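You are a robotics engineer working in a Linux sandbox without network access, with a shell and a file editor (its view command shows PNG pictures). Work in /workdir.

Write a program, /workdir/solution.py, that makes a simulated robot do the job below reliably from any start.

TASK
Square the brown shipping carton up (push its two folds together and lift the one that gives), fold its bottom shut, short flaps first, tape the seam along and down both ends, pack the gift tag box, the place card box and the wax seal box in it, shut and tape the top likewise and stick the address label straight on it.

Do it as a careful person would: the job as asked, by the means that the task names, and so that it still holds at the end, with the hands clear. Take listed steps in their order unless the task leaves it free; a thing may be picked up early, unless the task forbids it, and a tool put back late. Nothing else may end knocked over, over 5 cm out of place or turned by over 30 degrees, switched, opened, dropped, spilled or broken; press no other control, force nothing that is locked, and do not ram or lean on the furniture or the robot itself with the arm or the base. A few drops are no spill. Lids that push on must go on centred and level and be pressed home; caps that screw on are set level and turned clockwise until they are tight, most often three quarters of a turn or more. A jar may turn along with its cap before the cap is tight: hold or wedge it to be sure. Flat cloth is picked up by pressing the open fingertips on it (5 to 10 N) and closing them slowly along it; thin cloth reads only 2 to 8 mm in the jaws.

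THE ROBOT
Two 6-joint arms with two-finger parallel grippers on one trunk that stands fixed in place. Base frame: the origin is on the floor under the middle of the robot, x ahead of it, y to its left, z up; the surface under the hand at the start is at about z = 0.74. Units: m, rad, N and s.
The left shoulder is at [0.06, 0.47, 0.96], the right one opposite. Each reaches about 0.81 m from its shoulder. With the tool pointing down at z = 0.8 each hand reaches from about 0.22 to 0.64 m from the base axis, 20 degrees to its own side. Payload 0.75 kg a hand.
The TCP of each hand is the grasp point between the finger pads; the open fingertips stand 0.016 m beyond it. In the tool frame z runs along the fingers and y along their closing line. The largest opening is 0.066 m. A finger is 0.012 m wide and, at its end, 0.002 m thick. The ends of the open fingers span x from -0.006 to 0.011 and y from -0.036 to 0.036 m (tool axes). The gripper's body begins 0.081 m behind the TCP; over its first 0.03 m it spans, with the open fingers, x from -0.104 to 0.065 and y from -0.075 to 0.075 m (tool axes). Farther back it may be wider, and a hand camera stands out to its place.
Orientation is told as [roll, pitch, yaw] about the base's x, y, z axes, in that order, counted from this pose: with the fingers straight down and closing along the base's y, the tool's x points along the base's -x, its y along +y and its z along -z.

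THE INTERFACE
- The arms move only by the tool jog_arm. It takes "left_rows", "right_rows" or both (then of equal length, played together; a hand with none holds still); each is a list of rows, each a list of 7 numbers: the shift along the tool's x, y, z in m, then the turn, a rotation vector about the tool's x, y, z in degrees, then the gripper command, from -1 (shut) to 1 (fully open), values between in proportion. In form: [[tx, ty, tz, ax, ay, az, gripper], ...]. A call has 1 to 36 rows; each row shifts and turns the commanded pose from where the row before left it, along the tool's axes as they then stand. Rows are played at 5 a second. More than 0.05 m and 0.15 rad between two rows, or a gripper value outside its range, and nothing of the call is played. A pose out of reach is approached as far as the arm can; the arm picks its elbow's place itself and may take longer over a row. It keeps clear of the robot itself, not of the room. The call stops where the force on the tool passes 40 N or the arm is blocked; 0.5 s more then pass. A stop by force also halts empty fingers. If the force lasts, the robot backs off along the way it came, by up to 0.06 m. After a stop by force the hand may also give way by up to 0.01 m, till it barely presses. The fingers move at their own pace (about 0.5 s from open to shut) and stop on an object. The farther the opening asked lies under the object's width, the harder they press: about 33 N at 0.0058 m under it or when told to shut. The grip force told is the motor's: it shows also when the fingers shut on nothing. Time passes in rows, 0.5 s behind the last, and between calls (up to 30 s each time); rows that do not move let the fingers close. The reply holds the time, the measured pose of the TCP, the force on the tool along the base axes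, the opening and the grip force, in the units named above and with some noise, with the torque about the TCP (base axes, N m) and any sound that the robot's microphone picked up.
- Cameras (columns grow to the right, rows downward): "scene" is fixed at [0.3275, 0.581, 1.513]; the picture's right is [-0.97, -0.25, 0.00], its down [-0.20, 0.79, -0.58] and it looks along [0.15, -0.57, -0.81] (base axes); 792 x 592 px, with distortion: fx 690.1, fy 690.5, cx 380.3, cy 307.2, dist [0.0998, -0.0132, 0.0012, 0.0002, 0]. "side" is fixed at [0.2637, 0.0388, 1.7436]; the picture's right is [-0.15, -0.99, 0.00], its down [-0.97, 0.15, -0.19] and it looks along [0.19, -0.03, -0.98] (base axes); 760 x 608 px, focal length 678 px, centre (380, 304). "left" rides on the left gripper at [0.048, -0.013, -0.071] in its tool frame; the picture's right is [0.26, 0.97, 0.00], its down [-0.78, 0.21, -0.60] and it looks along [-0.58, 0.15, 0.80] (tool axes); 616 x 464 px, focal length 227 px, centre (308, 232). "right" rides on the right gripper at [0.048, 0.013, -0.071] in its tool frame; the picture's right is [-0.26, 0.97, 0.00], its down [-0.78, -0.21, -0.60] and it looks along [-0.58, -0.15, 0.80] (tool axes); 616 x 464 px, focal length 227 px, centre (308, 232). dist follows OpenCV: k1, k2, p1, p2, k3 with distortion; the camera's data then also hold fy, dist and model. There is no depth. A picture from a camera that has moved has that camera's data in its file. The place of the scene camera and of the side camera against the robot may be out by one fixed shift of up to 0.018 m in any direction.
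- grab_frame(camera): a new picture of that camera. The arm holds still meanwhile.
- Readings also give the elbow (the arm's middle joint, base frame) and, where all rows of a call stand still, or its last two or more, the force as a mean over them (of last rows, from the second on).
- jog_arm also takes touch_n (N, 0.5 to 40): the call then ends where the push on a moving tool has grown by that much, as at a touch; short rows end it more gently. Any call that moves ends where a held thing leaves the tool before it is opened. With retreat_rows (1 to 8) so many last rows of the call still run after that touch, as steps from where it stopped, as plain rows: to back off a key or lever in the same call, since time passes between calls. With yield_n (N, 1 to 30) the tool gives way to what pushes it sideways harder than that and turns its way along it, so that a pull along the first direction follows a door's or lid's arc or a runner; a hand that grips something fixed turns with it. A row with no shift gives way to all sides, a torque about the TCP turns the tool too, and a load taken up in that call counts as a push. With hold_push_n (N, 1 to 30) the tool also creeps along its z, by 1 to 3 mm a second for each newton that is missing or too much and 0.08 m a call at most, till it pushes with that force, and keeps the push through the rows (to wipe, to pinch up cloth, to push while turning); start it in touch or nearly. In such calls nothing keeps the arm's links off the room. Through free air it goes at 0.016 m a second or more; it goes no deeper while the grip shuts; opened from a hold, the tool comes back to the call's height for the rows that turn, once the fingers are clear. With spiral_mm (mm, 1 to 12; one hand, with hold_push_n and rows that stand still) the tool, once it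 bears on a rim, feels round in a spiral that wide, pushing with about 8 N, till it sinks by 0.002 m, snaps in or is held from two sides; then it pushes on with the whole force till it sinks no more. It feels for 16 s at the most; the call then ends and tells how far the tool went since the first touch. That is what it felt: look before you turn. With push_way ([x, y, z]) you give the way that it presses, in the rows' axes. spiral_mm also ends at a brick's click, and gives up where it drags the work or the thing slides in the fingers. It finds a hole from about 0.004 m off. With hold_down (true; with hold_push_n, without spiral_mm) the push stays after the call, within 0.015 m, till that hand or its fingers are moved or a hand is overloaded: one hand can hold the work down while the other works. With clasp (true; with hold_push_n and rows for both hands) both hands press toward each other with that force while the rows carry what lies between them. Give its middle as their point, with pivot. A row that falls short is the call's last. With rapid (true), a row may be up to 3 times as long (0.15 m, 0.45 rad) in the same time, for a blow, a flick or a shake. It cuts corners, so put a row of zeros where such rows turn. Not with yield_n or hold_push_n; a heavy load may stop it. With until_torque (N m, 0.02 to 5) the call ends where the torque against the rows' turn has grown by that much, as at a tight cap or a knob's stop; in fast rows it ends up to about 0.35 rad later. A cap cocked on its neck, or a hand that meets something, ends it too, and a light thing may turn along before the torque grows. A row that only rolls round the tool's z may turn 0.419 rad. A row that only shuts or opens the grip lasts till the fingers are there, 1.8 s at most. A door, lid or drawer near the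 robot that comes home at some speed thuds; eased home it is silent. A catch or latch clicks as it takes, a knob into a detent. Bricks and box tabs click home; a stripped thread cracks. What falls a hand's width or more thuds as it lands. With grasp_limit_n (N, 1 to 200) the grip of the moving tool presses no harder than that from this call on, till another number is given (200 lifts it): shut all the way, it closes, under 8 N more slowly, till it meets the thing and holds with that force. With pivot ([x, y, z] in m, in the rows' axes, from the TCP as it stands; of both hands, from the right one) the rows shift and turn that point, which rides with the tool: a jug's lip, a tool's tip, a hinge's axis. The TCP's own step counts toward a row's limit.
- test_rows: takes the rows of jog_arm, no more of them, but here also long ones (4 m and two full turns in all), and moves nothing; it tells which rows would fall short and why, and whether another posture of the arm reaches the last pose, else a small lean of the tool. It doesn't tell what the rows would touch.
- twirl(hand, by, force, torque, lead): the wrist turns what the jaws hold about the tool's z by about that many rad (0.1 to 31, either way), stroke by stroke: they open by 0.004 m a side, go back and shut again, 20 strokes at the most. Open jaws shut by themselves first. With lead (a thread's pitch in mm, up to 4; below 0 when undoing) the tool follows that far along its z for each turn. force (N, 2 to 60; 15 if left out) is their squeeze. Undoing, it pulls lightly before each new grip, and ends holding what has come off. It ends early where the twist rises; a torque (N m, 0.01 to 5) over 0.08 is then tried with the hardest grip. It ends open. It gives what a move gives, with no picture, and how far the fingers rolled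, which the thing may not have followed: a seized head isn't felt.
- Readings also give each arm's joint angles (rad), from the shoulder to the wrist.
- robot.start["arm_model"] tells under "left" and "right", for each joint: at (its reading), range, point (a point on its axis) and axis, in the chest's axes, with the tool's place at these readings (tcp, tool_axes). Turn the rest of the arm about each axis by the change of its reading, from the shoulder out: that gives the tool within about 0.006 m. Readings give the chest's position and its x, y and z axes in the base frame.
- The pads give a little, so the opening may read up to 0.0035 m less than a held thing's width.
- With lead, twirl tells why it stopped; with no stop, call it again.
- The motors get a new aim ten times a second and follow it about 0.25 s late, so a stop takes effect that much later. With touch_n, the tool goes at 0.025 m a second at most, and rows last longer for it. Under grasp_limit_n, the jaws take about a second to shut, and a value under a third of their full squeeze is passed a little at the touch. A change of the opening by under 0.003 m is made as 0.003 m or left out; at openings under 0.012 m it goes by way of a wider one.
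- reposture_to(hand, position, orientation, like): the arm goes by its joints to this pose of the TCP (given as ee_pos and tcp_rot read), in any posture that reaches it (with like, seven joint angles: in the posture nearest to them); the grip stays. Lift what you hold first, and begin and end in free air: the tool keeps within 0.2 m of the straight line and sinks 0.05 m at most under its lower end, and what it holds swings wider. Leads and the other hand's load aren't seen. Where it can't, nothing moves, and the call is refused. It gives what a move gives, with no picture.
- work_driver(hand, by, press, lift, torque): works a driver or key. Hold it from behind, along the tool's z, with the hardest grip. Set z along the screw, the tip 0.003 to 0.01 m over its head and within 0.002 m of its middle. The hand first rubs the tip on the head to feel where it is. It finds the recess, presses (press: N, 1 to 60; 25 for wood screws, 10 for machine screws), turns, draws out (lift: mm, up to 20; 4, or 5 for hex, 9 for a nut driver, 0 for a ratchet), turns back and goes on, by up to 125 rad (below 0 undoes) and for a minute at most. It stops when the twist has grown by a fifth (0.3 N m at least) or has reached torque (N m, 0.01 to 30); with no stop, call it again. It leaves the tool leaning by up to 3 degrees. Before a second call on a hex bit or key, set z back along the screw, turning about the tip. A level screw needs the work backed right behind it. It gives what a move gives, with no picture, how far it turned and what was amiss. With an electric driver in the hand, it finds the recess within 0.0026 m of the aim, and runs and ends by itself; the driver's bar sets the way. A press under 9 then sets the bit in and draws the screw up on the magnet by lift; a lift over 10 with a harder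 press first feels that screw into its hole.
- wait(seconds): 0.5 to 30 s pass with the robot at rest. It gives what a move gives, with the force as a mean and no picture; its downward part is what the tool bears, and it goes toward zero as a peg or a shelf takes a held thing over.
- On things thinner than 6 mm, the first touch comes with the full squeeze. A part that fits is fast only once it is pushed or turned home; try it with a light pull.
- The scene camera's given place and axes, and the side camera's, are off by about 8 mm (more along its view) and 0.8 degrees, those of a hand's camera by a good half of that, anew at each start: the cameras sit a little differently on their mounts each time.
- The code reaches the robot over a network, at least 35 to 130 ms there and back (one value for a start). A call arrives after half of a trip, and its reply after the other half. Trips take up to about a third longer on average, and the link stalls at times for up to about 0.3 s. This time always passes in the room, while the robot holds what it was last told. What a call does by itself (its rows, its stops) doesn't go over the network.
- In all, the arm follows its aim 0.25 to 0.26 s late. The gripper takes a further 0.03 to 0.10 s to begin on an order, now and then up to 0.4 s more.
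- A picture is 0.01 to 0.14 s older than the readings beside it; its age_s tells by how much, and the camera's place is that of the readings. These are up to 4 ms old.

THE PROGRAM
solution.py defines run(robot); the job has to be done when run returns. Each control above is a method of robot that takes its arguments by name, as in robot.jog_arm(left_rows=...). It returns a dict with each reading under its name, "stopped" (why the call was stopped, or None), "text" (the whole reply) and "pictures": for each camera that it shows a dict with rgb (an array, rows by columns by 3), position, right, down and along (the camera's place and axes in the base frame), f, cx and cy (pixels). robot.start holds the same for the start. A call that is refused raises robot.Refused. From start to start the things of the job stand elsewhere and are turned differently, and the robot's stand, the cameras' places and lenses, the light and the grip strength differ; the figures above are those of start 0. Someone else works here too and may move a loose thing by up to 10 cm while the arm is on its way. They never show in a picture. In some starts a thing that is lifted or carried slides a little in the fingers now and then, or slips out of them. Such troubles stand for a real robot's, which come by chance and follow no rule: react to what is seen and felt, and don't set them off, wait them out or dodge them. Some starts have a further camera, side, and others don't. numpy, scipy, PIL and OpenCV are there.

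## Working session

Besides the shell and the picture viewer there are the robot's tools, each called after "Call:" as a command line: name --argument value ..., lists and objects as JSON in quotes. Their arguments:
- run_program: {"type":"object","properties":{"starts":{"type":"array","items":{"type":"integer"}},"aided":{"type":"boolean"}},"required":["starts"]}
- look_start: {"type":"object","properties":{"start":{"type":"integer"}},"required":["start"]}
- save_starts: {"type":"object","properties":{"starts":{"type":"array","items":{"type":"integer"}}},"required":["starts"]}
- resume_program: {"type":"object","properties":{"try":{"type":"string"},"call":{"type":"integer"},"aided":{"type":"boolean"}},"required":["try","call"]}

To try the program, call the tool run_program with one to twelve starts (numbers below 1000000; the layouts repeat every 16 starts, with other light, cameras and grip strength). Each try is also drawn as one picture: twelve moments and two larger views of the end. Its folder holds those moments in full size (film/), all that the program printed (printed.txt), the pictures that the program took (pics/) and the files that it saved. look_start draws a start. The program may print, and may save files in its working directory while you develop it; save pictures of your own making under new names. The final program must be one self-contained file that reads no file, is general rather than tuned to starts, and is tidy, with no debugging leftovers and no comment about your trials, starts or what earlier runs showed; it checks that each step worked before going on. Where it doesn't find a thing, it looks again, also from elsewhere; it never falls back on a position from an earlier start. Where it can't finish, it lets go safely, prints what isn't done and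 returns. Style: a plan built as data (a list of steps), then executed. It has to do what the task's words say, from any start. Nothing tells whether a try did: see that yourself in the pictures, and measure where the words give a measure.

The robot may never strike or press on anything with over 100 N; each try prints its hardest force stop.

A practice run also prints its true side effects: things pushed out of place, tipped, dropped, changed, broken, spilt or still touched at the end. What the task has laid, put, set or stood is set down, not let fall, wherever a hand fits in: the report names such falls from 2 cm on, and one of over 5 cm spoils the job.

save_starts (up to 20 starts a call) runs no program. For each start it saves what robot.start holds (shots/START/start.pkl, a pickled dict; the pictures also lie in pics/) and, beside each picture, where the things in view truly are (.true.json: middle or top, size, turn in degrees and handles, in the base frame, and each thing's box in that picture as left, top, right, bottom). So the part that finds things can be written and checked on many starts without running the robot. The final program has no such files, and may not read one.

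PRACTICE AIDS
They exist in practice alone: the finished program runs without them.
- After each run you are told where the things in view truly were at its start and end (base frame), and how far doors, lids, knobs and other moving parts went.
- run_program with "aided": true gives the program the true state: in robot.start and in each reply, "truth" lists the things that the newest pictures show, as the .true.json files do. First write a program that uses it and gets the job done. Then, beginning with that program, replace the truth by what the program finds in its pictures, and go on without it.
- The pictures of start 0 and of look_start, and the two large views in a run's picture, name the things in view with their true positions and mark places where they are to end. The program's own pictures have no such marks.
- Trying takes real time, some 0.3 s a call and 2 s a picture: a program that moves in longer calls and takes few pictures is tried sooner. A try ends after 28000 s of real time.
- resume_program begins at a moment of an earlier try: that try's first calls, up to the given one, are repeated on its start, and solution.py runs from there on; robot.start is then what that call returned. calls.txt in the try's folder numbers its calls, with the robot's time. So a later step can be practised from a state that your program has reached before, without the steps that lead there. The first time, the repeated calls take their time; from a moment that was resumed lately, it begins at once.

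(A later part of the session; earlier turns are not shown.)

```bash
cd /workdir && cat src/c_rig.py
```

```text
# ---------------------------------------------------------------- moving the arms

LAG = rad(vec(0.1, 0.8, 0.48, 0.25, 0.27, 0.2))         # how far friction keeps each joint behind its command
DROOP = rad(vec(0, 0.21, 0.3, 1.6, 1.6, 1.6))           # how far each joint sinks for 1 N m of the arm's own weight
GIVE = rad(vec(0.76, 0.18, 0.16, 0.85, 0.16, 3.0))      # how far each joint gives to 1 N m from outside
STRETCHED = vec(-9, -9, CRANK + 0.1, -9, -9, -9)
ERROR_SPREAD = np.r_[rad(vec(0.8, 0.5, 0.5, 3, 2, 3)), 0.012, 0.012, 0.002, [0.0035] * 3, [rad(0.5)] * 3]


def read_pose(reply, hand):
    return Pose(reply[hand + "_ee_pos"], Rotation.from_euler("xyz", reply[hand + "_tcp_rot"]).as_matrix() @ DOWN)


def grip_for(opening):
    return float(np.clip((opening - 0.002) / 0.032 - 1, -1, 1))


def tips_at(point, R):
    """The pose of the TCP that puts the middle of the fingertips at a point."""
    return Pose(point - R @ TIP, R)


class Arm:
    """One arm: how its true pose differs from its readings, and what to command to reach a true pose."""

    def __init__(self, hand, start):
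        self.hand, self.side = hand, SIDE[hand]
        self.error = np.zeros(15)                       # joint offsets, shift of the base, shift and turn of the camera
        self.sightings = []
        self.command = read_pose(start, hand)
        self.mount = self.command.inv() @ camera_pose(start["pictures"][hand])
        self.read(start)
        self.aim = self.q.copy()                        # the joint readings that the last row was meant to give
        self.trend, self.bias, self.adrift = np.zeros(6), np.zeros(6), False
        self.grip, self.push, self.point = 1.0, np.zeros(3), TIP
        self.carried, self.hold, self.pinching = None, Pose(), False
        self.grasp = self.lifted = None                 # the hold and the pose with which the thing left the table
        self.held, self.load = [], (0.0, np.zeros(3))   # the blocks of what it carries; their mass and its place

    def read(self, reply):
        rough = np.delete(reply[self.hand + "_joint angles"], 2)
        self.q = inverse(self.hand, read_pose(reply, self.hand), rough)[0]
        self.opening = reply[self.hand + "_finger_gap"]
        self.force = vec(*reply[self.hand + "_wrist_force"])

    def true(self, q, error=None):
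        error = self.error if error is None else error
        return forward(self.hand, q + error[:6]) + error[6:9]

    def eye(self, error=None):
        error = self.error if error is None else error
        return Pose(self.mount.p + error[9:12], rot(error[12:]) @ self.mount.R)

    @property
    def pose(self):
        return self.true(self.q)

    @property
    def goal(self):
        return self.true(self.aim).pushing(self.push)

    @property
    def miss(self):
        return self.pose(self.point) - self.goal(self.point)

    def postures(self, pose, near, margin=0.06):
        """The joint readings that give a true pose, the nearest to `near` first."""
        found = [q - self.error[:6] for q in inverse(self.hand, pose + -self.error[6:9], near + self.error[:6])]
        return [q for q in found if (q > Q_LOW + margin).all() and (q < Q_HIGH - margin).all() and q[2] > CRANK + 0.15]

    def trace(self, path, q):
        """The joint readings along a path of true poses from q on, or None where the arm can't follow it."""
        track = [q]
        for pose in path:
            found = self.postures(pose, track[-1])
            if not found or np.abs(found[0] - track[-1]).max() > 1.5:
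                return None
            track.append(found[0])
        return track[1:]

    def bend(self, path, point, slack):
        """Smooth joint readings, clear of the joints' ends and of a straight wrist, that keep a point of the hand on a path of poses and let the
        hand's axes give way where they must; slack is the matrix of how far they may turn. Returns them and the worst
        turn, as a multiple of the slack."""
        count, weight, best = len(path), np.linalg.inv(slack), (None, np.inf)
        smooth = np.kron(np.diff(np.eye(count), axis=0), np.eye(6)) / 0.35
        for q in inverse(self.hand, path[count // 2], self.aim):
            track, low, high = np.tile(q, (count, 1)), np.maximum(Q_LOW + 0.2, STRETCHED + 0.5), Q_HIGH - 0.2
            (low if q[4] > 0 else high)[4] = 0.2 * np.sign(q[4])
            for _ in range(30):
                outside = np.clip(track, low, high) - track
                normal = smooth.T @ smooth + np.diag(1e3 * (outside != 0).ravel() + 1.0)
                pull, misses = 1e3 * outside.ravel() - smooth.T @ smooth @ track.ravel(), []
                for k, pose in enumerate(path):
                    points, axes, tcp = chain(self.hand, track[k] + self.error[:6])
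                    rates = np.vstack([np.cross(axes, tcp(point) - points).T / 0.001, weight @ axes.T])
                    misses.append(np.r_[(pose(point) - tcp(point) - self.error[6:9]) / 0.001, weight @ rotvec(pose.R @ tcp.R.T)])
                    normal[6 * k:6 * k + 6, 6 * k:6 * k + 6] += rates.T @ rates
                    pull[6 * k:6 * k + 6] += rates.T @ misses[-1]
                step = np.linalg.solve(normal, pull).reshape(count, 6)
                track = track + step / np.maximum(1, np.abs(step).max(1, keepdims=True) / 0.25)
                if np.abs(step).max() < 0.004:
                    break
            best = min(best, (track, np.abs(misses).max()), key=lambda b: b[1])
        return best

    def ease(self, q):
        """How far, in rad, the arm is from its joints' ends, from full stretch and from a straight wrist."""
        ends = np.minimum(q - Q_LOW, Q_HIGH - q).min(-1)
        return np.min([ends, 0.6 * (q[..., 2] - CRANK - 0.1), np.abs(q[..., 4]), np.abs(q[..., 4] + self.error[4])], 0)

    def sag(self, q):
        """How far the joints give under the arm's own weight, the load and the push that is asked for."""
        points, axes, tcp = chain(self.hand, q)

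        def torque(at, force, joints=6):
            return (np.cross(at - points, force) * axes).sum(1) * (np.arange(6) < joints)

        weight = -9.81 * EZ
        own = torque(points[2], 0.7 * weight, 2) + torque(points[3], 0.5 * weight, 3) + torque(tcp((-0.015, 0, -0.12)), 0.3 * weight)
        return DROOP * own + GIVE * (torque(tcp(self.load[1]), self.load[0] * weight) - torque(tcp(self.point), self.push)) + self.bias

    def ask(self, q):
        """What to command for the joints to come to rest at q."""
        self.trend = np.clip(self.trend + (q - self.aim) / rad(0.12), -1, 1)
        return np.clip(q - self.sag(q) + LAG * self.trend, np.maximum(Q_LOW + 0.01, STRETCHED), Q_HIGH - 0.01)

    def row(self, q, push):
        self.push = push
        command = forward(self.hand, self.ask(q))
        step = self.command.inv() @ command
        shift, turn = step.p, rotvec(step.R)
        shift, turn = shift * min(1, 0.0495 / (norm(shift) + 1e-12)), turn * min(1, 0.149 / (norm(turn) + 1e-12))
        self.command, self.aim = self.command @ Pose(shift, rot(turn)), q
        return [float(x) for x in (*shift, *deg(turn), self.grip)]

    def calibrate(self, q, pose, information):
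        """Takes in one sighting of the camera's true pose at the joint readings q."""
        floor = np.diag([0.0005 ** 2] * 3 + [0.002 ** 2] * 3)
        weight = np.linalg.cholesky(np.linalg.inv(np.linalg.inv(information) + floor)).T
        self.sightings.append((q, pose, weight))

        def misses(x):
            out = []
            for q, seen, weight in self.sightings:
                eye = self.true(q, x * ERROR_SPREAD) @ self.eye(x * ERROR_SPREAD)
                out.append(weight @ np.r_[seen.p - eye.p, rotvec(seen.R @ eye.R.T)])
            return np.concatenate(out)

        fit = least_squares(lambda x: np.r_[misses(x), x], self.error / ERROR_SPREAD, loss="soft_l1", f_scale=2.0)
        self.error = fit.x * ERROR_SPREAD
        return np.abs(misses(fit.x)).max()


class Rig:
    """Both arms and all cameras, in the frame in which the mat lies where it was first seen."""

    def __init__(self, robot):
        self.robot, self.reply = robot, robot.start
        self.arms = {hand: Arm(hand, robot.start) for hand in SIDE}
        self.left, self.right = self.arms["left"], self.arms["right"]
        self.fixed = {name: camera_pose(p) for name, p in robot.start["pictures"].items() if name not in SIDE}
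        self.white = {name: vec(5.45, 0, 0.02) for name in robot.start["pictures"]}
        self.mat = None

    def call(self, control, **arguments):
        self.reply = getattr(self.robot, control)(**arguments)
        for arm in self.arms.values():
            arm.read(self.reply)
        return self.reply

    def look(self, name):
        picture = self.robot.grab_frame(camera=name)["pictures"][name]
        if name in self.fixed:
            return View(name, picture, self.fixed[name], self.white[name])
        arm = self.arms[name]
        q = inverse(name, camera_pose(picture) @ arm.mount.inv(), arm.q)[0]
        view = View(name, picture, arm.true(q) @ arm.eye(), self.white[name])
        view.q = q
        return view

    def play(self, tracks, **options):
        """Plays tracks ({arm: [(q, push), ...]}) together, a row for each entry."""
        count = max(len(track) for track in tracks.values())
        for first in range(0, count, 36):
            rows = {arm.hand + "_rows": [arm.row(*track[min(k, len(track) - 1)]) for k in range(first, min(count, first + 36))]
                    for arm, track in tracks.items()}
            reply = self.call("jog_arm", **rows, **options)
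            if reply["stopped"] or "out of reach" in reply["text"]:
                for arm in tracks:
                    arm.aim, arm.push, arm.adrift = arm.q.copy(), np.zeros(3), True
                    arm.command = forward(arm.hand, arm.q if reply["stopped"] else arm.ask(arm.q))
                raise Trouble("a move was cut short: " + (reply["stopped"] or "out of reach"))

    def glide(self, tracks, speed=np.inf, **options):
        """Plays tracks together, with more rows between their entries where one would be too long or too fast."""
        fine = {arm: [] for arm in tracks}
        for k in range(max(len(track) for track in tracks.values())):
            ends = {arm: (fine[arm][-1] if k else (arm.aim, arm.push), track[min(k, len(track) - 1)]) for arm, track in tracks.items()}
            marks = np.linspace(0, 1, 2 + int(max(np.abs(b[0] - a[0]).max() for a, b in ends.values()) / 0.1))
            rows = np.r_[0, np.cumsum(np.max([rows_needed(arm, a, b, marks, speed) for arm, (a, b) in ends.items()], 0) + 1e-6)]
            for t in np.interp(np.linspace(0, rows[-1], int(rows[-1] - 1e-3) + 2)[1:], rows, marks):
                for arm, (a, b) in ends.items():
                    fine[arm].append((a[0] + (b[0] - a[0]) * t, a[1] + (b[1] - a[1]) * t))
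        self.play(fine, **options)

    def move(self, goals, speed=0.2, **options):
        """Straight lines through one or more true poses ({arm: pose or [pose, ...]}), the hands keeping pace."""
        goals = {arm: [arm.goal] + (goal if isinstance(goal, list) else [goal]) for arm, goal in goals.items()}
        paths = {arm: [] for arm in goals}
        for k in range(1, max(len(goal) for goal in goals.values())):
            ends = {arm: (goal[min(k - 1, len(goal) - 1)], goal[min(k, len(goal) - 1)]) for arm, goal in goals.items()}
            parts = max(1, *(int(np.ceil(max(d, a / 4) * 5 / speed - 1e-6)) for d, a in (p.gap(q) for p, q in ends.values())))
            for arm, (a, b) in ends.items():
                paths[arm] += [a.toward(b, (j + 1) / parts) for j in range(parts)]
        tracks = {arm: arm.trace(path, arm.aim) for arm, path in paths.items()}
        if None in tracks.values():
            raise Trouble("a hand can't follow its path")
        self.glide({arm: list(zip(tracks[arm], (pose.push for pose in paths[arm]))) for arm in paths}, **options)

    def swing(self, routes):
        """Goes by the joints through free air ({arm: [q, ...]})."""
        self.glide({arm: [(q, np.zeros(3)) for q in route] for arm, route in routes.items()})

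    def sync(self, arm, q):
        """Goes by the joints to q, and leaves the commanded pose known exactly."""
        arm.push = np.zeros(3)
        command = forward(arm.hand, arm.ask(q))
        try:
            self.call("reposture_to", hand=arm.hand, position=command.p.tolist(), like=np.insert(q, 2, 0).tolist(),
                      orientation=Rotation.from_matrix(command.R @ DOWN).as_euler("xyz").tolist())
            arm.command, arm.aim, arm.adrift = command, q, False
        except self.robot.Refused:
            self.swing({arm: [q]})

    def stay(self, arms, rows=1, **options):
        self.play({arm: [(arm.aim, arm.push)] * rows for arm in arms}, **options)

    def settle(self, *arms):
        """In free air: learns by how much the joints have missed their aim, and makes up for it."""
        for arm in arms:
            miss = arm.q - arm.aim
            arm.bias += miss * np.where(miss * arm.trend < 0, 1.0, 0.7)
            arm.trend = np.where(np.abs(miss) > rad(0.15), -np.sign(miss), arm.trend)
        self.stay(arms)

    def grip(self, arm, opening, rows=3, **options):
        arm.grip = grip_for(opening)
        self.stay([arm], rows, **options)


def rows_needed(arm, a, b, marks, speed):
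    """How many rows a straight move of the joints takes from mark to mark. Near full stretch the joints' friction reads
    as a great force, so the arm has to rise and fold slowly there."""
    qs, rows = a[0] + (b[0] - a[0]) * marks[:, None], []
    poses, step = [forward(arm.hand, q) for q in qs], qs[1] - qs[0]
    for q, here, there in zip(qs, poses, poses[1:]):
        distance, turn = here.gap(there)
        pace = max(norm(there(arm.point) - here(arm.point)), turn / 4) * 5 / speed
        folding = max(step[2], -2 * step[1]) / (0.01 * np.exp(max(0, q[2] + step[2] / 2 - 0.76) / 0.14))
        rows.append(max(distance / 0.044, turn / 0.135, pace, folding, np.abs(step).max() / 0.25, norm(b[1] - a[1]) * marks[1] / 5))
    return rows


# ---------------------------------------------------------------- calibration

# camera's place from the mat's middle (y to the hand's own side), height over the table, and the wrist's roll
SIGHTINGS = [(-0.13, 0.22, 0.36, 0.6), (-0.04, 0.14, 0.27, 2.3), (-0.17, 0.05, 0.27, 1.2), (-0.2, 0.15, 0.24, -0.8),
             (-0.02, 0.25, 0.30, -1.9), (-0.12, 0.1, 0.33, -0.2), (-0.1, 0.2, 0.3, 1.7)]


def parked(arm):
    return vec(0.25, -0.45, 1.75, 0, 1.75, 0.25)


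def gaze(arm, eye, target, roll):
    """Joint readings that put the hand's camera at `eye`, looking at `target`, with the wrist rolled about so."""
    poses = [Pose(eye, aim(target - eye, heading(a))) @ arm.eye().inv() for a in np.arange(0, 2 * np.pi, 0.2)]
    found = [q for pose in poses for q in arm.postures(pose, arm.aim, 0.15) if q[2] > 0.55 and q[4] > 0.25 and abs(q[3]) < 1.4]
    return min(found, key=lambda q: abs(q[5] - roll), default=None)


def calibrate(rig):
    for arm in rig.arms.values():
        rig.sync(arm, parked(arm))
    views = [rig.look(name) for name in rig.fixed]
    rig.mat = find_mat(views)
    if rig.mat is None:
        raise Trouble("the mat is not to be seen")
    for view in views:
        if align_to_mat(view, rig.mat, 0.012, 0.015, (25, 12, 6, 3, 2)) is not None:
            rig.fixed[view.name] = view.pose
        rig.white[view.name] = table_white(view, rig.mat)
    for arm in rig.arms.values():
        for x, y, z, roll in SIGHTINGS:
            q = gaze(arm, rig.mat + vec(x, y * arm.side, z), rig.mat + vec(-0.02, 0.03 * arm.side, 0), roll)
            if q is None:
                continue
            rig.sync(arm, q)
            view = rig.look(arm.hand)
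            information = align_to_mat(view, rig.mat, 0.02, 0.06, (45, 25, 12, 6, 3, 2))
            if information is not None and view.grid_marks > 50:
                rig.white[arm.hand] = table_white(view, rig.mat)
                worst = arm.calibrate(view.q, view.pose, information)
                if len(arm.sightings) >= 5 and worst < 4:
                    break
        rig.sync(arm, parked(arm))
        if len(arm.sightings) < 3:
            raise Trouble(f"the {arm.hand} hand's camera can't be set against the mat")
```

```bash
cd /workdir && cat src/f_cell.py src/y_plan.py
```

```text
# ---------------------------------------------------------------- getting about

FAINT, SEEN, SURE = 0.25, 0.42, 0.68                    # shares of an outline that hint at a thing, show it, and leave no doubt


def slant(toward, degrees):
    """The direction that leans so far from straight down."""
    return np.asarray(toward) * np.sin(rad(degrees)) - EZ * np.cos(rad(degrees))


def outward(arm, point):
    """The level direction from an arm's shoulder to a point."""
    return unit((point - shoulder(arm.hand)) * (1, 1, 0))


def pressing(point, normal, R, finger=0.0):
    """The pose in which the shut fingertips, or the one so far along y, just touch a face at that point."""
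    return tips_at(point + normal * (np.abs(normal @ R)[:2] @ (0.005, 0.0015 if finger else 0.003)) - finger * R[:, 1], R)


def backed(pose, by):
    """The pose drawn back along the fingers."""
    return pose + -by * pose.R[:, 2]


def eased(path):
    """The poses without their pushes."""
    return [pose.pushing(np.zeros(3)) for pose in path]


def joint_route(start, end, first, last):
    """A route of the joints on which the arm is raised so far at first and at last. Rows can't take the wrist through its
    straight pose, so the middle leg is a hop over that, or else has no length."""
    a, b = start - first * np.eye(6)[1], end - last * np.eye(6)[1]
    crossing = a[4] * b[4] < 0
    middle, hop = a + (a[4] / (a[4] - b[4]) if crossing else 0.5) * (b - a), 0.15 * crossing * np.sign(a[4]) * np.eye(6)[4]
    return [start, a, middle + hop, middle - hop, b, end]


class Way:
    """Of several paths of poses for an arm, the one that it follows with the most ease, and its posture at the start."""

    def __init__(self, arm, paths, obstacles=(), enough=0.3, postures=2):
        self.arm, self.path, self.q, self.ease, self.choice = arm, None, None, -np.inf, None
        for k, path in enumerate(paths):
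            for q in arm.postures(path[0], arm.aim)[:postures]:
                track = arm.trace(path, q)
                if track is None:
                    continue
                ease = min(enough, *arm.ease(np.array(track))) - 0.003 * np.abs(q - arm.aim).sum() - 0.04 * k / len(paths)
                if obstacles and ease > self.ease:
                    ease += 20 * min(0, *(clearance(arm_blocks(arm, q), obstacles) - 0.008 for q in track))
                if ease > self.ease:
                    self.path, self.q, self.ease, self.choice = path, q, ease, k


class Cell(Rig):
    """The rig, and what is known of the things on the table."""

    def __init__(self, robot):
        super().__init__(robot)
        self.things, self.doubted, self.taped = {}, set(), set()

    @property
    def carton(self):
        return self.things["carton"]

    @property
    def edge(self):
        """Where the table begins, a little before the mat."""
        return self.mat[0] - 0.235

    @property
    def table(self):
        return [span((self.edge - 0.02, 1), (-1, 1), (0.5, TABLE))]

    def obstacles(self, *but):
        """The blocks of the robot's body, the leaflet behind the mat and the things that lie about, but for those named."""
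        x, y, _ = self.mat
        but += (self.left.carried, self.right.carried)
        blocks = placed(Pose((self.left.error[6:9] + self.right.error[6:9]) / 2), BODY) + [span((x + 0.245, x + 0.5), (y - 0.25, y + 0.25), (0.7, 1.0))]
        return blocks + [block for name, thing in self.things.items() if name not in but for block in thing.blocks()]

    def travel(self, goals):
        """Goes through free air to joint readings ({arm: q}), with the arms raised on the way as far as is needed."""
        fixed = self.obstacles() + self.table

        def room(qs):
            left, right = (arm_blocks(arm, qs.get(arm, arm.aim)) for arm in (self.left, self.right))
            moving = (left if self.left in goals else []) + (right if self.right in goals else [])
            return min(clearance(moving, fixed), clearance(left, right))

        def least_room(routes):
            return min(room({arm: route[k] + (route[k + 1] - route[k]) * t for arm, route in routes.items()})
                       for k, count in enumerate((3, 6, 1, 6, 3)) for t in (np.arange(count) + 0.5) / count)

        need, tried = min(0.03, room({}), room(goals)) - 0.003, []
        for raised in ((0, 0), (0, 0.2), (0.2, 0), (0.2, 0.2), (0.2, 0.45), (0.45, 0.2), (0.45, 0.45), (0.7, 0.7)):
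            routes = {arm: joint_route(arm.aim, q, *raised) for arm, q in goals.items()}
            tried.append((least_room(routes), routes))
            if tried[-1][0] >= need:
                break
        least, routes = max(tried, key=lambda t: t[0])
        if least < min(0, need) - 0.01:
            raise Trouble("there is no clear way for the arms")
        hopping = [arm for arm, route in routes.items() if route[2][4] != route[3][4]]
        if hopping:
            self.swing({arm: route[1:3] for arm, route in routes.items()})
        for arm in hopping:
            self.sync(arm, routes[arm][3])
        self.swing({arm: route[4:] if hopping else [route[1], route[2], route[4], route[5]] for arm, route in routes.items()})

    def begin(self, *ways):
        """Takes the arms to the start of their ways and on to the second pose, where they settle."""
        if any(way.path is None for way in ways):
            raise Trouble("the work is out of reach")
        self.travel({way.arm: way.q for way in ways})
        self.move({way.arm: way.path[1] for way in ways})
        self.settle(*(way.arm for way in ways))

    def approach(self, name, *ways):
        """Begins the ways to a thing, looks at it once more, and shifts them to where it is now."""
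        known = self.things[name]
        self.begin(*ways)
        thing, support = self.spot(self.views(), [known])
        distance, turn = known.level.gap(thing.level)
        if support >= SEEN:
            self.things[name] = thing
        if support < SEEN or distance > 0.015 or turn > 0.15:
            self.move({way.arm: way.path[0] for way in ways})
            raise Trouble(f"the {name} is not where it was")
        for way in ways:
            way.path = [(thing.level @ known.level.inv() @ pose).pushing(pose.push) for pose in way.path]

    def watch(self, middle, spread=0.0, back=0.25):
        """Takes the hands, clear over everything, to where their cameras see a place, or one to either side of it."""
        goals = {}
        for arm in self.arms.values():
            place, foot = middle + arm.side * spread * EY, shoulder(arm.hand) * (1, 1, 0)
            toward = outward(arm, place)
            out = (place - foot) @ toward - back
            height = TABLE + (0.39 if arm.carried else 0.31)
            pose = tips_at(foot + np.clip(out, 0.24, 0.42) * toward + height * EZ, aim(slant(toward, 24), -toward))
            goals[arm] = arm.postures(pose, vec(0, 0, 0, 0, 1.3, 0))[0] if out < 0.55 else parked(arm)
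        self.travel(goals)
        for arm in goals:
            if arm.adrift:
                self.sync(arm, arm.aim)

    def views(self, *names):
        """New pictures, of all cameras if none is named, in which the arms are marked."""
        solids = corners([(pose, half + 0.003) for arm in self.arms.values() for pose, half in arm_blocks(arm, arm.q)])
        views = [self.look(name) for name in names or (*self.fixed, *SIDE)]
        for view in views:
            view.hide(solids)
        return views

    def screened(self, views, thing):
        """The views with the things marked that stand between their cameras and this one."""
        others = [other for name, other in self.things.items() if name not in (thing.name, "board", self.left.carried, self.right.carried)]
        return [view.behind([solid for other in others if norm(other.x[:2] - view.pose.p[:2]) < norm(thing.x[:2] - view.pose.p[:2])
                             for solid in corners(other.blocks())]) for view in views]

    def spot(self, views, guesses, within=0.13):
        """The best fit of a thing in any of the guessed states, where it was or within that distance, and its support.
        Between states whose outlines fit alike, the colours inside them decide."""
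        if guesses[0].name in self.things:
            views = self.screened(views, guesses[0])
        fits = [guess.fitted(views, WIDE) for guess in guesses]
        best = max(fits, key=lambda fit: fit[1] + 12 * coverage(views, is_carton, corners(fit[0].blocks()))) if fits[1:] else fits[0]
        if best[1] < SURE:
            x, y = guesses[0].x[:2]
            places = table_grid(np.arange(max(x - within, self.edge), min(x + within, self.mat[0] + 0.3), 0.02),
                                np.arange(max(y - within, -0.72), min(y + within, 0.72), 0.02), TABLE).reshape(-1, 3)
            best = max(best, find(views, guesses, places), key=lambda fit: fit[1])
        return best

    def locate(self, *guesses, views=None):
        """Finds a thing in one of the guessed states, looking from several places if need be."""
        name, place, best = guesses[0].name, guesses[0].level.p, (None, 0)
        for lookout in [None] * bool(views) + [(place,), (self.mat, 0.0, 0.45), (self.mat, 0.3), (place, 0.0, 0.12)]:
            if lookout:
                self.watch(*lookout)
                views = self.views()
            best = max(best, self.spot(views, guesses, 1.0), key=lambda fit: fit[1])
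            if best[1] >= SEEN + 0.1:
                break
        if best[1] < SEEN:
            raise Trouble(f"the {name} is not to be seen")
        self.things[name] = best[0]
        self.doubted.discard(name)
        return best[0]

    def known(self, name, *states):
        """A thing as it was last seen. After any trouble it is looked for anew, also in these other states."""
        return self.locate(self.things[name], *states) if name in self.doubted else self.things[name]

    def pinch(self, *arms):
        for arm in arms:
            arm.grip, arm.pinching = -1.0, True
        self.stay(arms, 3)

    def release(self, arms, opening):
        for arm in arms:
            arm.grip, arm.pinching = grip_for(opening), False
            self.carry(arm, None)
        self.stay(arms, 3, grasp_limit_n=200)

    def carry(self, arm, name, hold=Pose()):
        """Notes that an arm holds a thing, or nothing; hold is the pose of the TCP in the thing's frame."""
        kind = KINDS.get(name, NOTHING)
        arm.carried, arm.hold, arm.held = name, hold, placed(hold.inv(), kind.blocks)
        arm.load, arm.point = (kind.mass, hold.inv().p), hold.inv()(ROLLER) if kind is GUN else TIP

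    def show_gun(self):
        """Holds the gun up between the arms, with its side toward the right hand's camera."""
        ahead, side = unit(vec(1, -1, -0.5)), heading(rad(-135))
        gun = Pose((0.44, 0.12, TABLE + 0.375), np.column_stack([ahead, np.cross(side, ahead), side]))
        toward = slant(heading(rad(70)), 65)
        eye = tips_at(gun.p - 0.15 * toward, aim(toward, -EZ))
        self.travel({arm: arm.postures(pose, arm.aim)[0] for arm, pose in ((self.left, gun @ self.left.hold), (self.right, eye))})

    def check_hold(self, arm):
        """Looks how the thing that an arm carries lies in its fingers. The gun may also have pried them apart."""
        name, closing, pried = arm.carried, np.abs(arm.hold.R[:, 1]), arm.carried == "tape gun"
        if pried:
            self.show_gun()
        arm.held, spread = [], np.r_[0.006 - 0.0045 * closing, 0.012 + 0.07 * closing + 0.1 * pried * EZ]
        views, thing, support = self.views(*self.fixed, "right"), Thing(name, arm.pose @ arm.hold.inv()), FAINT
        for turn in (0, 0.25, -0.25):
            guess = Thing(name, arm.pose @ Pose(R=rot(turn * EY)) @ arm.hold.inv())
            thing, support = max((thing, support), guess.fitted(views, WIDE, spread, arm.hold.p), key=lambda fit: fit[1])
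            if support >= SEEN:
                break
        self.carry(arm, name, thing.pose.inv() @ arm.pose)
        if abs(arm.opening - KINDS[name].width) > 0.008:
            raise Trouble(f"the {name} is not in the fingers as it should be")

    def recover(self):
        """After trouble: lets the carton go, notes what has been lost, and draws the hands back from the work."""
        self.doubted = set(self.things)
        for arm in self.arms.values():
            if arm.pinching or (arm.carried and arm.opening < KINDS[arm.carried].width - 0.01):
                self.release([arm], 0.03)
            self.carry(arm, arm.carried, arm.hold)
            arm.push = np.zeros(3)
        for arm in sorted(self.arms.values(), key=lambda arm: not arm.carried):
            if self.things and clearance(arm_blocks(arm, arm.q), self.obstacles() + self.table) < 0.02:
                self.withdraw(arm)

    def withdraw(self, arm):
        """Draws a hand back along its fingers and up; where it can't go that way, the shoulder raises it."""
        back = backed(arm.pose, 0.04) + 0.005 * EZ
        for goal in (back, back + (0.07 * EZ - 0.02 * outward(arm, back.p))):
            for speed in (0.08, 0.04, 0.02):
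                with suppress(Trouble):
                    self.move({arm: goal}, speed)
                    break
            else:
                self.glide({arm: [(arm.aim - 0.12 * np.eye(6)[1], np.zeros(3))]}, 0.05)


def survey(cell):
    """Finds all the things. The board lies under the boxes, turned as they are."""
    views = cell.views(*cell.fixed)
    cell.watch(cell.mat, 0.25)
    views += cell.views(*SIDE)
    for name in ("tape gun", "label feeder", *BOXES):
        cell.locate(Thing(name).at(np.r_[cell.mat[:2], 0]), views=views)
    cell.locate(Carton("lying", np.r_[cell.mat[:2], -SQUARE, rad(2)]), views=views)
    boxes = np.array([cell.things[name].x for name in BOXES])
    cell.things["board"] = Thing("board").at(np.r_[boxes[:, :2].mean(0), np.angle(np.exp(4j * boxes[:, 2]).sum()) / 4])
# ---------------------------------------------------------------- the job

PLAN = [
    ("set the cameras and the arms against the mat", calibrate),
    ("find the things", survey),
    ("lift the flat carton's fold", lift_fold),
    ("square the carton up", bend_square),
    ("stand it with its bottom up", roll_up, "upturned"),
    ("fold the bottom's short flaps", fold_short_flaps),
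    ("fold the bottom's long flaps", fold_long_flaps),
    ("tape the bottom", tape_seam),
    ("tip the carton over", tip_over),
    ("stand it upright", roll_up, "upright"),
    *((f"pack the {name}", pack, name) for name in BOXES),
    ("fold the top's short flaps", fold_short_flaps),
    ("fold the top's long flaps", fold_long_flaps),
    ("tape the top", tape_seam),
    ("stick the address label on", stick_label),
]
TRIES = 4


def attempt(cell, text, step, *arguments):
    """Carries a step out, anew after any trouble. Returns whether it came off."""
    for _ in range(TRIES):
        try:
            step(cell, *arguments)
            return True
        except (Trouble, cell.robot.Refused) as trouble:
            print(f"Trying to {text}: {trouble}")
            with suppress(Trouble, cell.robot.Refused):
                cell.recover()
    return False


def leave(cell):
    """Sets down what is still carried, and takes the hands clear."""
    for arm in cell.arms.values():
        if arm.carried in cell.things:
            put_back(cell, arm)
    if cell.things:
        cell.travel({arm: parked(arm) for arm in cell.arms.values()})


def run(robot):
    cell = Cell(robot)
    failed = next((k for k, step in enumerate(PLAN) if not attempt(cell, *step)), None)
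    attempt(cell, "take the hands clear", leave)
    print("The job is done." if failed is None else "Not done: " + "; ".join(text for text, *_ in PLAN[failed:]) + ".")
```

```bash
cd /workdir && cat src/j_pack.py src/m_label.py src/e_shapes.py; cat dn.py; cat gf.py; cat gn.py
```

```text
# ---------------------------------------------------------------- taking things and packing the boxes

FLOOR = TABLE + 0.0065                                  # of the upright carton
SLOTS = dict(zip(BOXES, ((0.056, 18), (-0.054, -18), (0.0, 0))))        # where along the carton, and how far the hand rolls
TURNS_ASIDE = (0, -45, 45, -80, 80)


def lowest(blocks):
    return np.vstack(corners(blocks))[:, 2].min()


def rising_path(cell, arm, low, turn=0):
    """From a pose on the table to over the carton's height, drawing in toward the shoulder or so many degrees aside of it."""
    top, inward = np.vstack(corners(cell.carton.blocks()))[:, 2].max() + 0.04 - TABLE, rot(rad(turn) * EZ) @ -outward(arm, low.p)
    return [low] + [low + (height * EZ + 0.4 * (height - 0.04) * inward) for height in np.linspace(0.04, max(0.18, top), 6)]


def grasp_path(cell, arm, thing, hold, lean):
    """Down to a grasp and up again. The hand leans by a rotation vector, told in the thing's frame."""
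    upright = thing.pose @ hold
    path = rising_path(cell, arm, tips_at(upright(TIP), rot(thing.pose.R @ lean) @ upright.R))
    return [path[3], path[1], path[0], path[-1]]


def take(cell, arm, name, options, opening, force):
    """Grasps a thing by the best of these (hold, lean) and lifts it clear of the others."""
    thing, arm.grip = cell.known(name), grip_for(opening)
    way = Way(arm, [grasp_path(cell, arm, thing, *option) for option in options], cell.obstacles(name, "board"), 0.17)
    cell.approach(name, way)
    cell.move({arm: way.path[2] + 0.03 * EZ})
    cell.move({arm: way.path[2]}, 0.08)
    cell.grip(arm, 0, 6, grasp_limit_n=force)
    if abs(arm.opening - KINDS[name].width) > 0.008:
        cell.release([arm], opening)
        raise Trouble(f"the fingers have missed the {name}")
    arm.grasp = options[way.choice][0]
    arm.lifted = way.path[2] @ arm.grasp.inv()
    cell.carry(arm, name, arm.grasp)
    paths = [rising_path(cell, arm, way.path[2], turn)[1:] for turn in TURNS_ASIDE]
    cell.move({arm: Way(arm, paths, cell.obstacles("board"), 0.15, 1).path or paths[0]}, 0.12)


def put_back(cell, arm):
    """Sets what an arm carries down where it was taken, or a little aside if something else has come too near."""
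    with suppress(Trouble):
        cell.check_hold(arm)
    name, paths = arm.carried, []
    shifts = [np.zeros(3)] + [0.013 * heading(a) for a in rad(np.arange(0, 360, 45))]
    for shift, share in product(shifts, (1, 0.5, 0)):
        down = (arm.lifted @ arm.grasp.toward(arm.hold, share)) + shift
        down += (lowest(cell.things[name].blocks()) - lowest(placed(down, arm.held))) * EZ
        paths += [rising_path(cell, arm, down, turn)[::-1] for turn in TURNS_ASIDE]
    way = Way(arm, paths, cell.obstacles("board"), 0.2)
    cell.begin(way)
    cell.move({arm: way.path[2:-1]}, 0.12)
    cell.move({arm: way.path[-1].pushing(-10 * arm.load[0] * EZ)}, 0.05)
    laid, arm.push = arm.pose @ arm.hold.inv(), np.zeros(3)
    cell.things[name] = cell.things[name].at(np.r_[laid.p[:2], np.arctan2(laid.R[1, 0], laid.R[0, 0])])
    cell.release([arm], arm.opening + 0.022)
    cell.move({arm: way.path[-2:0:-1]}, 0.12)


def box_hold(name):
    """The hold on a box that has the fingertips 0.042 m beyond the carton's middle when the box lies near its far wall."""
    half = KINDS[name].blocks[0][1]
    return tips_at(vec(0, half[1] - 0.025, half[2] - 0.012), aim(slant(EY, 26), -EY))


def packing_path(carton, name, held):
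    """From over the open carton down to a box's slot, with the held blocks just on the floor."""
    (along, roll), half = SLOTS[name], KINDS[name].blocks[0][1]

    def at(along, roll, height):
        box = carton.level @ Pose((along, 0.067 - half[1], 0.03), rot(-rad(roll) * EY))
        hand = box @ box_hold(name)
        shift = np.clip(box.p - hand(held[0][0].p), -0.01, 0.01) * (1, 1, 0)
        return hand + (shift + (FLOOR + height - lowest(placed(hand, held))) * EZ)

    return [at(0, -12, 0.2), at(0, -12, 0.175), at(0, -8, 0.12), at(0.6 * along, roll, 0.06), at(along, roll, 0.03), at(along, roll, 0)]


def packing_costs(cell, carton, sites):
    paths = [packing_path(carton, name, placed(box_hold(name).inv(), KINDS[name].blocks)) for name in BOXES if name in cell.things]
    return site_costs(cell, carton, sites, [(cell.right, pose) for path in paths for pose in path[1::2]])


def seen_inside(cell, name):
    """Whether the right hand's camera shows at least 3 square centimetres of the box's colour low in the carton."""
    places = cell.carton.level(table_grid(np.arange(-0.1, 0.1, 0.002), np.arange(-0.07, 0.07, 0.002), 0.03).reshape(-1, 3))
    return np.sum(agreement(cell.views("right"), KINDS[name].patches[0][0], places) > 0.4) * 0.002 ** 2 > 0.0003


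def pack(cell, name):
    """The right hand takes a box from the board and sets it down in the carton."""
    arm = cell.right
    cell.known("carton")
    if arm.carried != name:
        bring(cell, packing_costs)
        holds = [Pose(R=rot(turn * EZ)) @ box_hold(name) for turn in (0, np.pi)]
        take(cell, arm, name, [(hold, rad(lean) * EY) for lean in (0, 12, -12) for hold in holds], 0.066, 12)
    cell.check_hold(arm)
    way = Way(arm, [packing_path(cell.carton, name, arm.held)])
    cell.approach("carton", way)
    cell.move({arm: way.path[2:4]}, 0.15)
    cell.settle(arm)
    cell.move({arm: way.path[4:]}, 0.05)
    cell.release([arm], KINDS[name].width + 0.008)
    cell.move({arm: way.path[-2:2:-1]}, 0.1)
    inside = seen_inside(cell, name)
    cell.move({arm: way.path[2::-1]}, 0.15)
    if not inside:
        raise Trouble(f"the {name} is not to be seen in the carton")
    del cell.things[name]
# ---------------------------------------------------------------- the address label

SLOPES = (55, 45, 35, 27)


def label_axes(ahead, slope, swing, roll):
    """The hand's axes with the label's end between the pads: it runs ahead and down, and the hand is swung in its plane."""
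    R = aim(slant(ahead, slope), roll * np.cross(ahead, EZ))
    return rot(roll * rad(swing) * R[:, 1]) @ R


def label_place(carton):
    """The label's frame on the near top flap, along the seam."""
    return Pose(carton.top - 0.04 * carton.w, carton.level.R @ rot(-SQUARE * EZ))


def laying_path(carton, slope, swing, roll):
    """The label's far end comes down first and the rest follows it; then the fingers draw back."""
    first, touch = 0.04 - 0.065 * np.sin(rad(slope)), 0.065 * np.cos(rad(slope))
    steps = [(first, touch + over) for over in (0.053, 0.018, 0.003)] + [(-0.0244, 0.009), (-0.045, 0.009), (-0.06, 0.012), (-0.08, 0.04)]
    return [tips_at(label_place(carton)((0, along, height)), label_axes(carton.u, slope, swing, roll)) for along, height in steps]


def laying_way(cell, swing, roll):
    """The hand lies as flat as the carton's top lets it."""
    paths = [laying_path(cell.carton, slope, swing, roll) for slope in SLOPES]
    return Way(cell.left, paths, cell.obstacles("carton") + placed(Pose(-0.008 * EZ), cell.carton.blocks()), 0.2)


def smoothing_path(carton, lean):
    """The fingertips press the label's far end, its middle and its near end."""
    def press(along, force, height):
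        touch = pressing(label_place(carton)(along * EY), EZ, aim(slant(-carton.u, lean), -carton.u))
        return [touch + height * EZ, touch, touch.pushing(-force * EZ), touch, touch + height * EZ]

    far, middle, near = press(0.028, 6, 0.012), press(0.003, 9, 0.008), press(-0.026, 6, 0.025)
    return [far[0] + (0.05 * EZ + 0.01 * carton.u)] + far + middle + [middle[1] + 0.025 * EZ] + near + [near[-1] + 0.04 * EZ]


def take_label(cell):
    """The left hand pinches the label's free end and peels it off the feeder."""
    arm, feeder = cell.left, cell.known("label feeder")
    ahead, arm.grip, paths = feeder.pose.R[:, 1], -1.0, []
    holds = [hold for hold in product((0, 25, -25, 45, -45), (1, -1)) if laying_way(cell, *hold).ease > 0.05]
    arm.grip, options = grip_for(0.05), [(slope, *hold) for slope in (*SLOPES, 22) for hold in holds]
    for slope, swing, roll in options:
        grasp = tips_at(feeder.pose((0, -0.072, 0.0765 + 0.006 * np.sin(rad(abs(swing))))), label_axes(ahead, slope, swing, roll))
        paths.append([backed(grasp, 0.025) + 0.05 * EZ, backed(grasp, 0.025), grasp, grasp + 0.006 * EZ,
                      grasp + (0.03 * EZ - 0.005 * ahead), grasp + 0.09 * EZ])
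    way = Way(arm, paths, cell.obstacles("label feeder"), 0.15)
    cell.approach("label feeder", way)
    cell.move({arm: way.path[2]}, 0.04)
    arm.grip = -1.0
    cell.move({arm: way.path[3]}, 0.008)
    cell.stay([arm], 3)
    cell.move({arm: way.path[4:]}, 0.04)
    cell.label_hold = options[way.choice][1:]
    if agreement(cell.views(*cell.fixed, "left"), is_dark, cell.things["label feeder"].pose(FEEDER.patches[1][1])).mean() < 0.05:
        cell.release([arm], 0.03)
        raise Trouble("the label has not come off the feeder")
    cell.carry(arm, "label")


def stick_label(cell):
    """The left hand lays the label on the top; the right one presses it on, and holds it while the left one lets go."""
    left, right = cell.left, cell.right
    carton = cell.known("carton")
    if not left.carried:
        take_label(cell)
    lay = laying_way(cell, *cell.label_hold)
    cell.approach("carton", lay)
    cell.move({left: lay.path[2:4]}, 0.03)
    right.grip = grip_for(0.02)
    press = Way(right, [smoothing_path(cell.carton, lean) for lean in (12, 22, 32, 42)])
    cell.begin(press)
    cell.move({right: press.path[2:9]}, 0.035)
    cell.release([left], 0.012)
    cell.move({left: lay.path[4:]}, 0.03)
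    cell.move({right: press.path[9:]}, 0.04)
    cell.watch(carton.top)
    views = cell.views()
    carton = cell.locate(cell.carton, views=views)
    label, support = Thing("label", label_place(carton)).fitted(views, WIDE)
    if support < SEEN or label.pose.gap(label_place(carton))[1] > rad(10):
        raise Trouble("the label does not lie straight on the top")
# ---------------------------------------------------------------- the shapes of the arms

BODY = [span((-0.2, 0.18), (-0.6, 0.6), (0.5, 0.83))] + [span((-0.1, 0.165), (y - 0.06, y + 0.06), (0.8, 0.89)) for y in (-0.47, 0.47)]


def hand_blocks(opening):
    fingers = [span(x, sorted((k * opening / 2, k * (opening / 2 + thick))), z) for k in (-1, 1) for x, thick, z in (
        ((-0.002, 0.009), 0.003, (0.008, 0.016)), ((-0.007, 0.014), 0.009, (-0.006, 0.008)),
        ((-0.015, 0.021), 0.017, (-0.026, -0.006)), ((-0.027, 0.033), 0.028, (-0.07, -0.026)))]
    return fingers + [span((-0.03, 0.045), (-0.075, 0.075), (-0.1, -0.07)), span((0.035, 0.062), (-0.025, 0.025), (-0.09, -0.068)),
                      span((-0.105, -0.03), (-0.022, 0.022), (-0.14, -0.095)), span((-0.035, 0.035), (-0.04, 0.04), (-0.225, -0.1))]


def hand_points():
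    """Points on the outside of the hand. The fingers taper, so only the rear corners of their blocks count."""
    solids = corners(hand_blocks(0.02))
    return np.vstack([TIP] + [solid[::2] for solid in solids[:8]] + solids[8:] + [(a[::2] + a[1::2]) / 2 for a in solids[8:]])


def arm_blocks(arm, q):
    """The hand with what it holds, the forearm and the upper arm at these joint readings."""
    points, axes, tcp = chain(arm.hand, q + arm.error[:6])
    links = [(Pose((a + b) / 2, aim(b - a, axes[1])), vec(0.032, 0.03, norm(b - a) / 2)) for a, b in (points[2:4], points[1:3])]
    return placed(Pose(arm.error[6:9]), placed(tcp, hand_blocks(0.034 + 0.032 * arm.grip) + arm.held) + links)


def clearance(some, others):
    """A lower bound on the distance between two lists of blocks; below 0 where they overlap."""
    (pa, Ra, ha), (pb, Rb, hb) = ((np.array([p.p for p, _ in blocks]), np.array([p.R.T for p, _ in blocks]),
                                   np.array([half for _, half in blocks])) for blocks in (some, others))
    Ra, Rb = np.broadcast_arrays(Ra[:, None], Rb[None])
    crossed = np.cross(Ra[:, :, :, None], Rb[:, :, None]).reshape(*Ra.shape[:2], 9, 3)
    length = norm(crossed, axis=-1, keepdims=True)
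    axes = np.concatenate([Ra, Rb, np.where(length > 1e-3, crossed / (length + 1e-12), EZ)], 2)
    reach = ((np.abs(axes @ Ra.swapaxes(2, 3)) * ha[:, None, None]).sum(-1)
             + (np.abs(axes @ Rb.swapaxes(2, 3)) * hb[None, :, None]).sum(-1))
    return (np.abs((axes * (pb[None] - pa[:, None])[:, :, None]).sum(-1)) - reach).max(-1).min()
# dn.py runs...: each descent of the left wall
import sys,glob,re; from lib import *
def roller(e,C,g):
    S=e['state']; hold=unplain(S['arms']['left']['hold']); K=unplain(S['rig']['things'])['carton']; r=e['rep']; A=e['arms']['left']
    q=inverse('left',read_pose(r,'left'),np.delete(r['left_joint angles'],2))[0]; P=(forward('left',q+A['err'][:6])+A['err'][6:9])@hold.inv()
    R=rot(rad(C['yaw'])*EZ); u,w=R[:,0],R[:,1]; off=vec(*C['centre'])*(1,1,0); mid=min((off+k*0.077*w for k in (1,-1)),key=lambda m:norm(m[:2]-K.x[:2]))+K.top[2]*EZ
    an=lambda v: deg(np.arctan2(v[2],-v@u)); h=vec(*g['handles'][0])-g['centre']; dl=an(h)-an(P.R@vec(-0.0934,-0.0173,0))
    ro=vec(*g['centre'])+P.R@rot(-rad(dl)*EZ)@vec(0.1375,-0.0505,0)
    return np.round(K.level.R.T@(P(ROLLER)-K.top)*1e3).astype(int),np.round(R.T@(ro-mid)*1e3).astype(int),round(an(-P.R[:,0])),round(dl),np.round(deg(R.T@P.R[:,2]))[0],K.stance[:3]
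for run in sys.argv[1:]:
  for d in sorted(glob.glob(f'runs/{int(run):03d}_start*')):
    L=pickle.load(open(d+'/log.pkl','rb')); C=None; prev=None; T0=[(int(m[1]),m[2]) for m in re.finditer(r'\[(\d+)\]   tape_shares .* tails (.*)',open(d+'/out.txt').read())]
    for e in L:
        T={short(t['name']):t for t in e['rep'].get('truth',[])}; C=T.get('C',C); g=T.get('red_tape_gun')
        if e['name']=='jog_arm' and g and e['state']['arms']['left']['carried']=='tape gun':
            if len(e['hands'])==2 and abs(norm(e['arms']['right']['push'])-6)<0.1 and prev:
                a,b=roller(*prev),roller(e,C,g)
                print(d[5:].replace('_start','/'),e['n'],a[5],'pre',a[0],a[1],'post',b[0],b[1],'lean',b[2],'+',b[3],'ax',b[4],'dC',np.round((vec(*C['centre'])-prev[1]['centre'])[:2]*1e3).astype(int),'g',e['rep']['left_grip_force'],len(e['rep'].get('heard','').split()),next((t for n,t in T0 if n>e['n']),''))
            if 'left' in e['hands']: prev=(e,C,g)
# gf.py run start a b: roller force from the joints' deflection, and the moment read about the TCP
import sys,glob; from lib import *
run,st,a,b=map(int,sys.argv[1:5])
d=glob.glob(f'/workdir/runs/{run:03d}_start{st}')[0]; L=pickle.load(open(d+'/log.pkl','rb'))
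for e in L:
    r=e['rep']
    if a<=e['n']<=b and e['name']=='jog_arm' and 'left' in e['hands']:
        A=e['arms']['left']; q=inverse('left',read_pose(r,'left'),np.delete(r['left_joint angles'],2))[0]; P,X,tcp=chain('left',q+A['err'][:6]); G=tcp@GUN_HOLD.inv()
        K=unplain(e['state']['rig']['things'])['carton']; J=np.cross(X,G(ROLLER)-P); W=1/(LAG+rad(0.1))
        F=-A['push']+np.linalg.lstsq(J*(GIVE*W)[:,None],(q-A['aim'])*W,rcond=None)[0]
        M=vec(*r['left_wrist_torque'])-np.cross(G.p-tcp.p,-9.81*0.36*EZ); lever=K.level.R.T@(G(ROLLER)-tcp.p); M=K.level.R.T@M
        print(e['n'],'F',np.round(K.level.R.T@F,1),'ff',np.round(-K.level.R.T@A['push'],1),'dq',np.round(deg(q-A['aim']),1),'M',np.round(M,2),'N top %.1f wall %.1f'%(-M[1]/lever[0],M[1]/lever[2]),r['left_finger_gap'],r.get('heard',''))
# gn.py run start a b: true roller place against the true carton
import sys,glob; from lib import *
run,st,a,b=map(int,sys.argv[1:5])
d=glob.glob(f'/workdir/runs/{run:03d}_start{st}')[0]; L=pickle.load(open(d+'/log.pkl','rb')); C=None
for e in L:
    T={short(t['name']):t for t in e['rep'].get('truth',[])}
    C=T.get('C',C); g=T.get('red_tape_gun')
    if a<=e['n']<=b and g and e['name']=='jog_arm' and 'left' in e['hands']:
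        c=restore(None,(run,e['n'],st)) if 0 else None
        S=e['state']; hold=unplain(S['arms']['left']['hold']); K=unplain(S['rig']['things'])['carton']; r=e['rep']; A=e['arms']['left']
        q=inverse('left',read_pose(r,'left'),np.delete(r['left_joint angles'],2))[0]; P=(forward('left',q+A['err'][:6])+A['err'][6:9])@hold.inv()
        R=rot(rad(C['yaw'])*EZ); u,w=R[:,0],R[:,1]; off=vec(*C['centre'])*(1,1,0); mid=min((off+k*0.077*w for k in (1,-1)),key=lambda m:norm(m[:2]-K.x[:2]))+K.top[2]*EZ
        an=lambda v: deg(np.arctan2(v[2],-v@u)); h=vec(*g['handles'][0])-g['centre']; dl=an(h)-an(P.R@vec(-0.0934,-0.0173,0))
        roller=vec(*g['centre'])+P.R@rot(-rad(dl)*EZ)@vec(0.1375,-0.0505,0)
        print(e['n'],'lean',round(an(-P.R[:,0])),'+',round(dl,1),'roller read',np.round(K.level.R.T@(P(ROLLER)-K.top)*1e3).astype(int),'true',np.round(R.T@(roller-mid)*1e3).astype(int),'axis',np.round(deg(R.T@P.R[:,2]))[::2],'C',C['centre'][:2],C['yaw'],r.get('heard',''))
```

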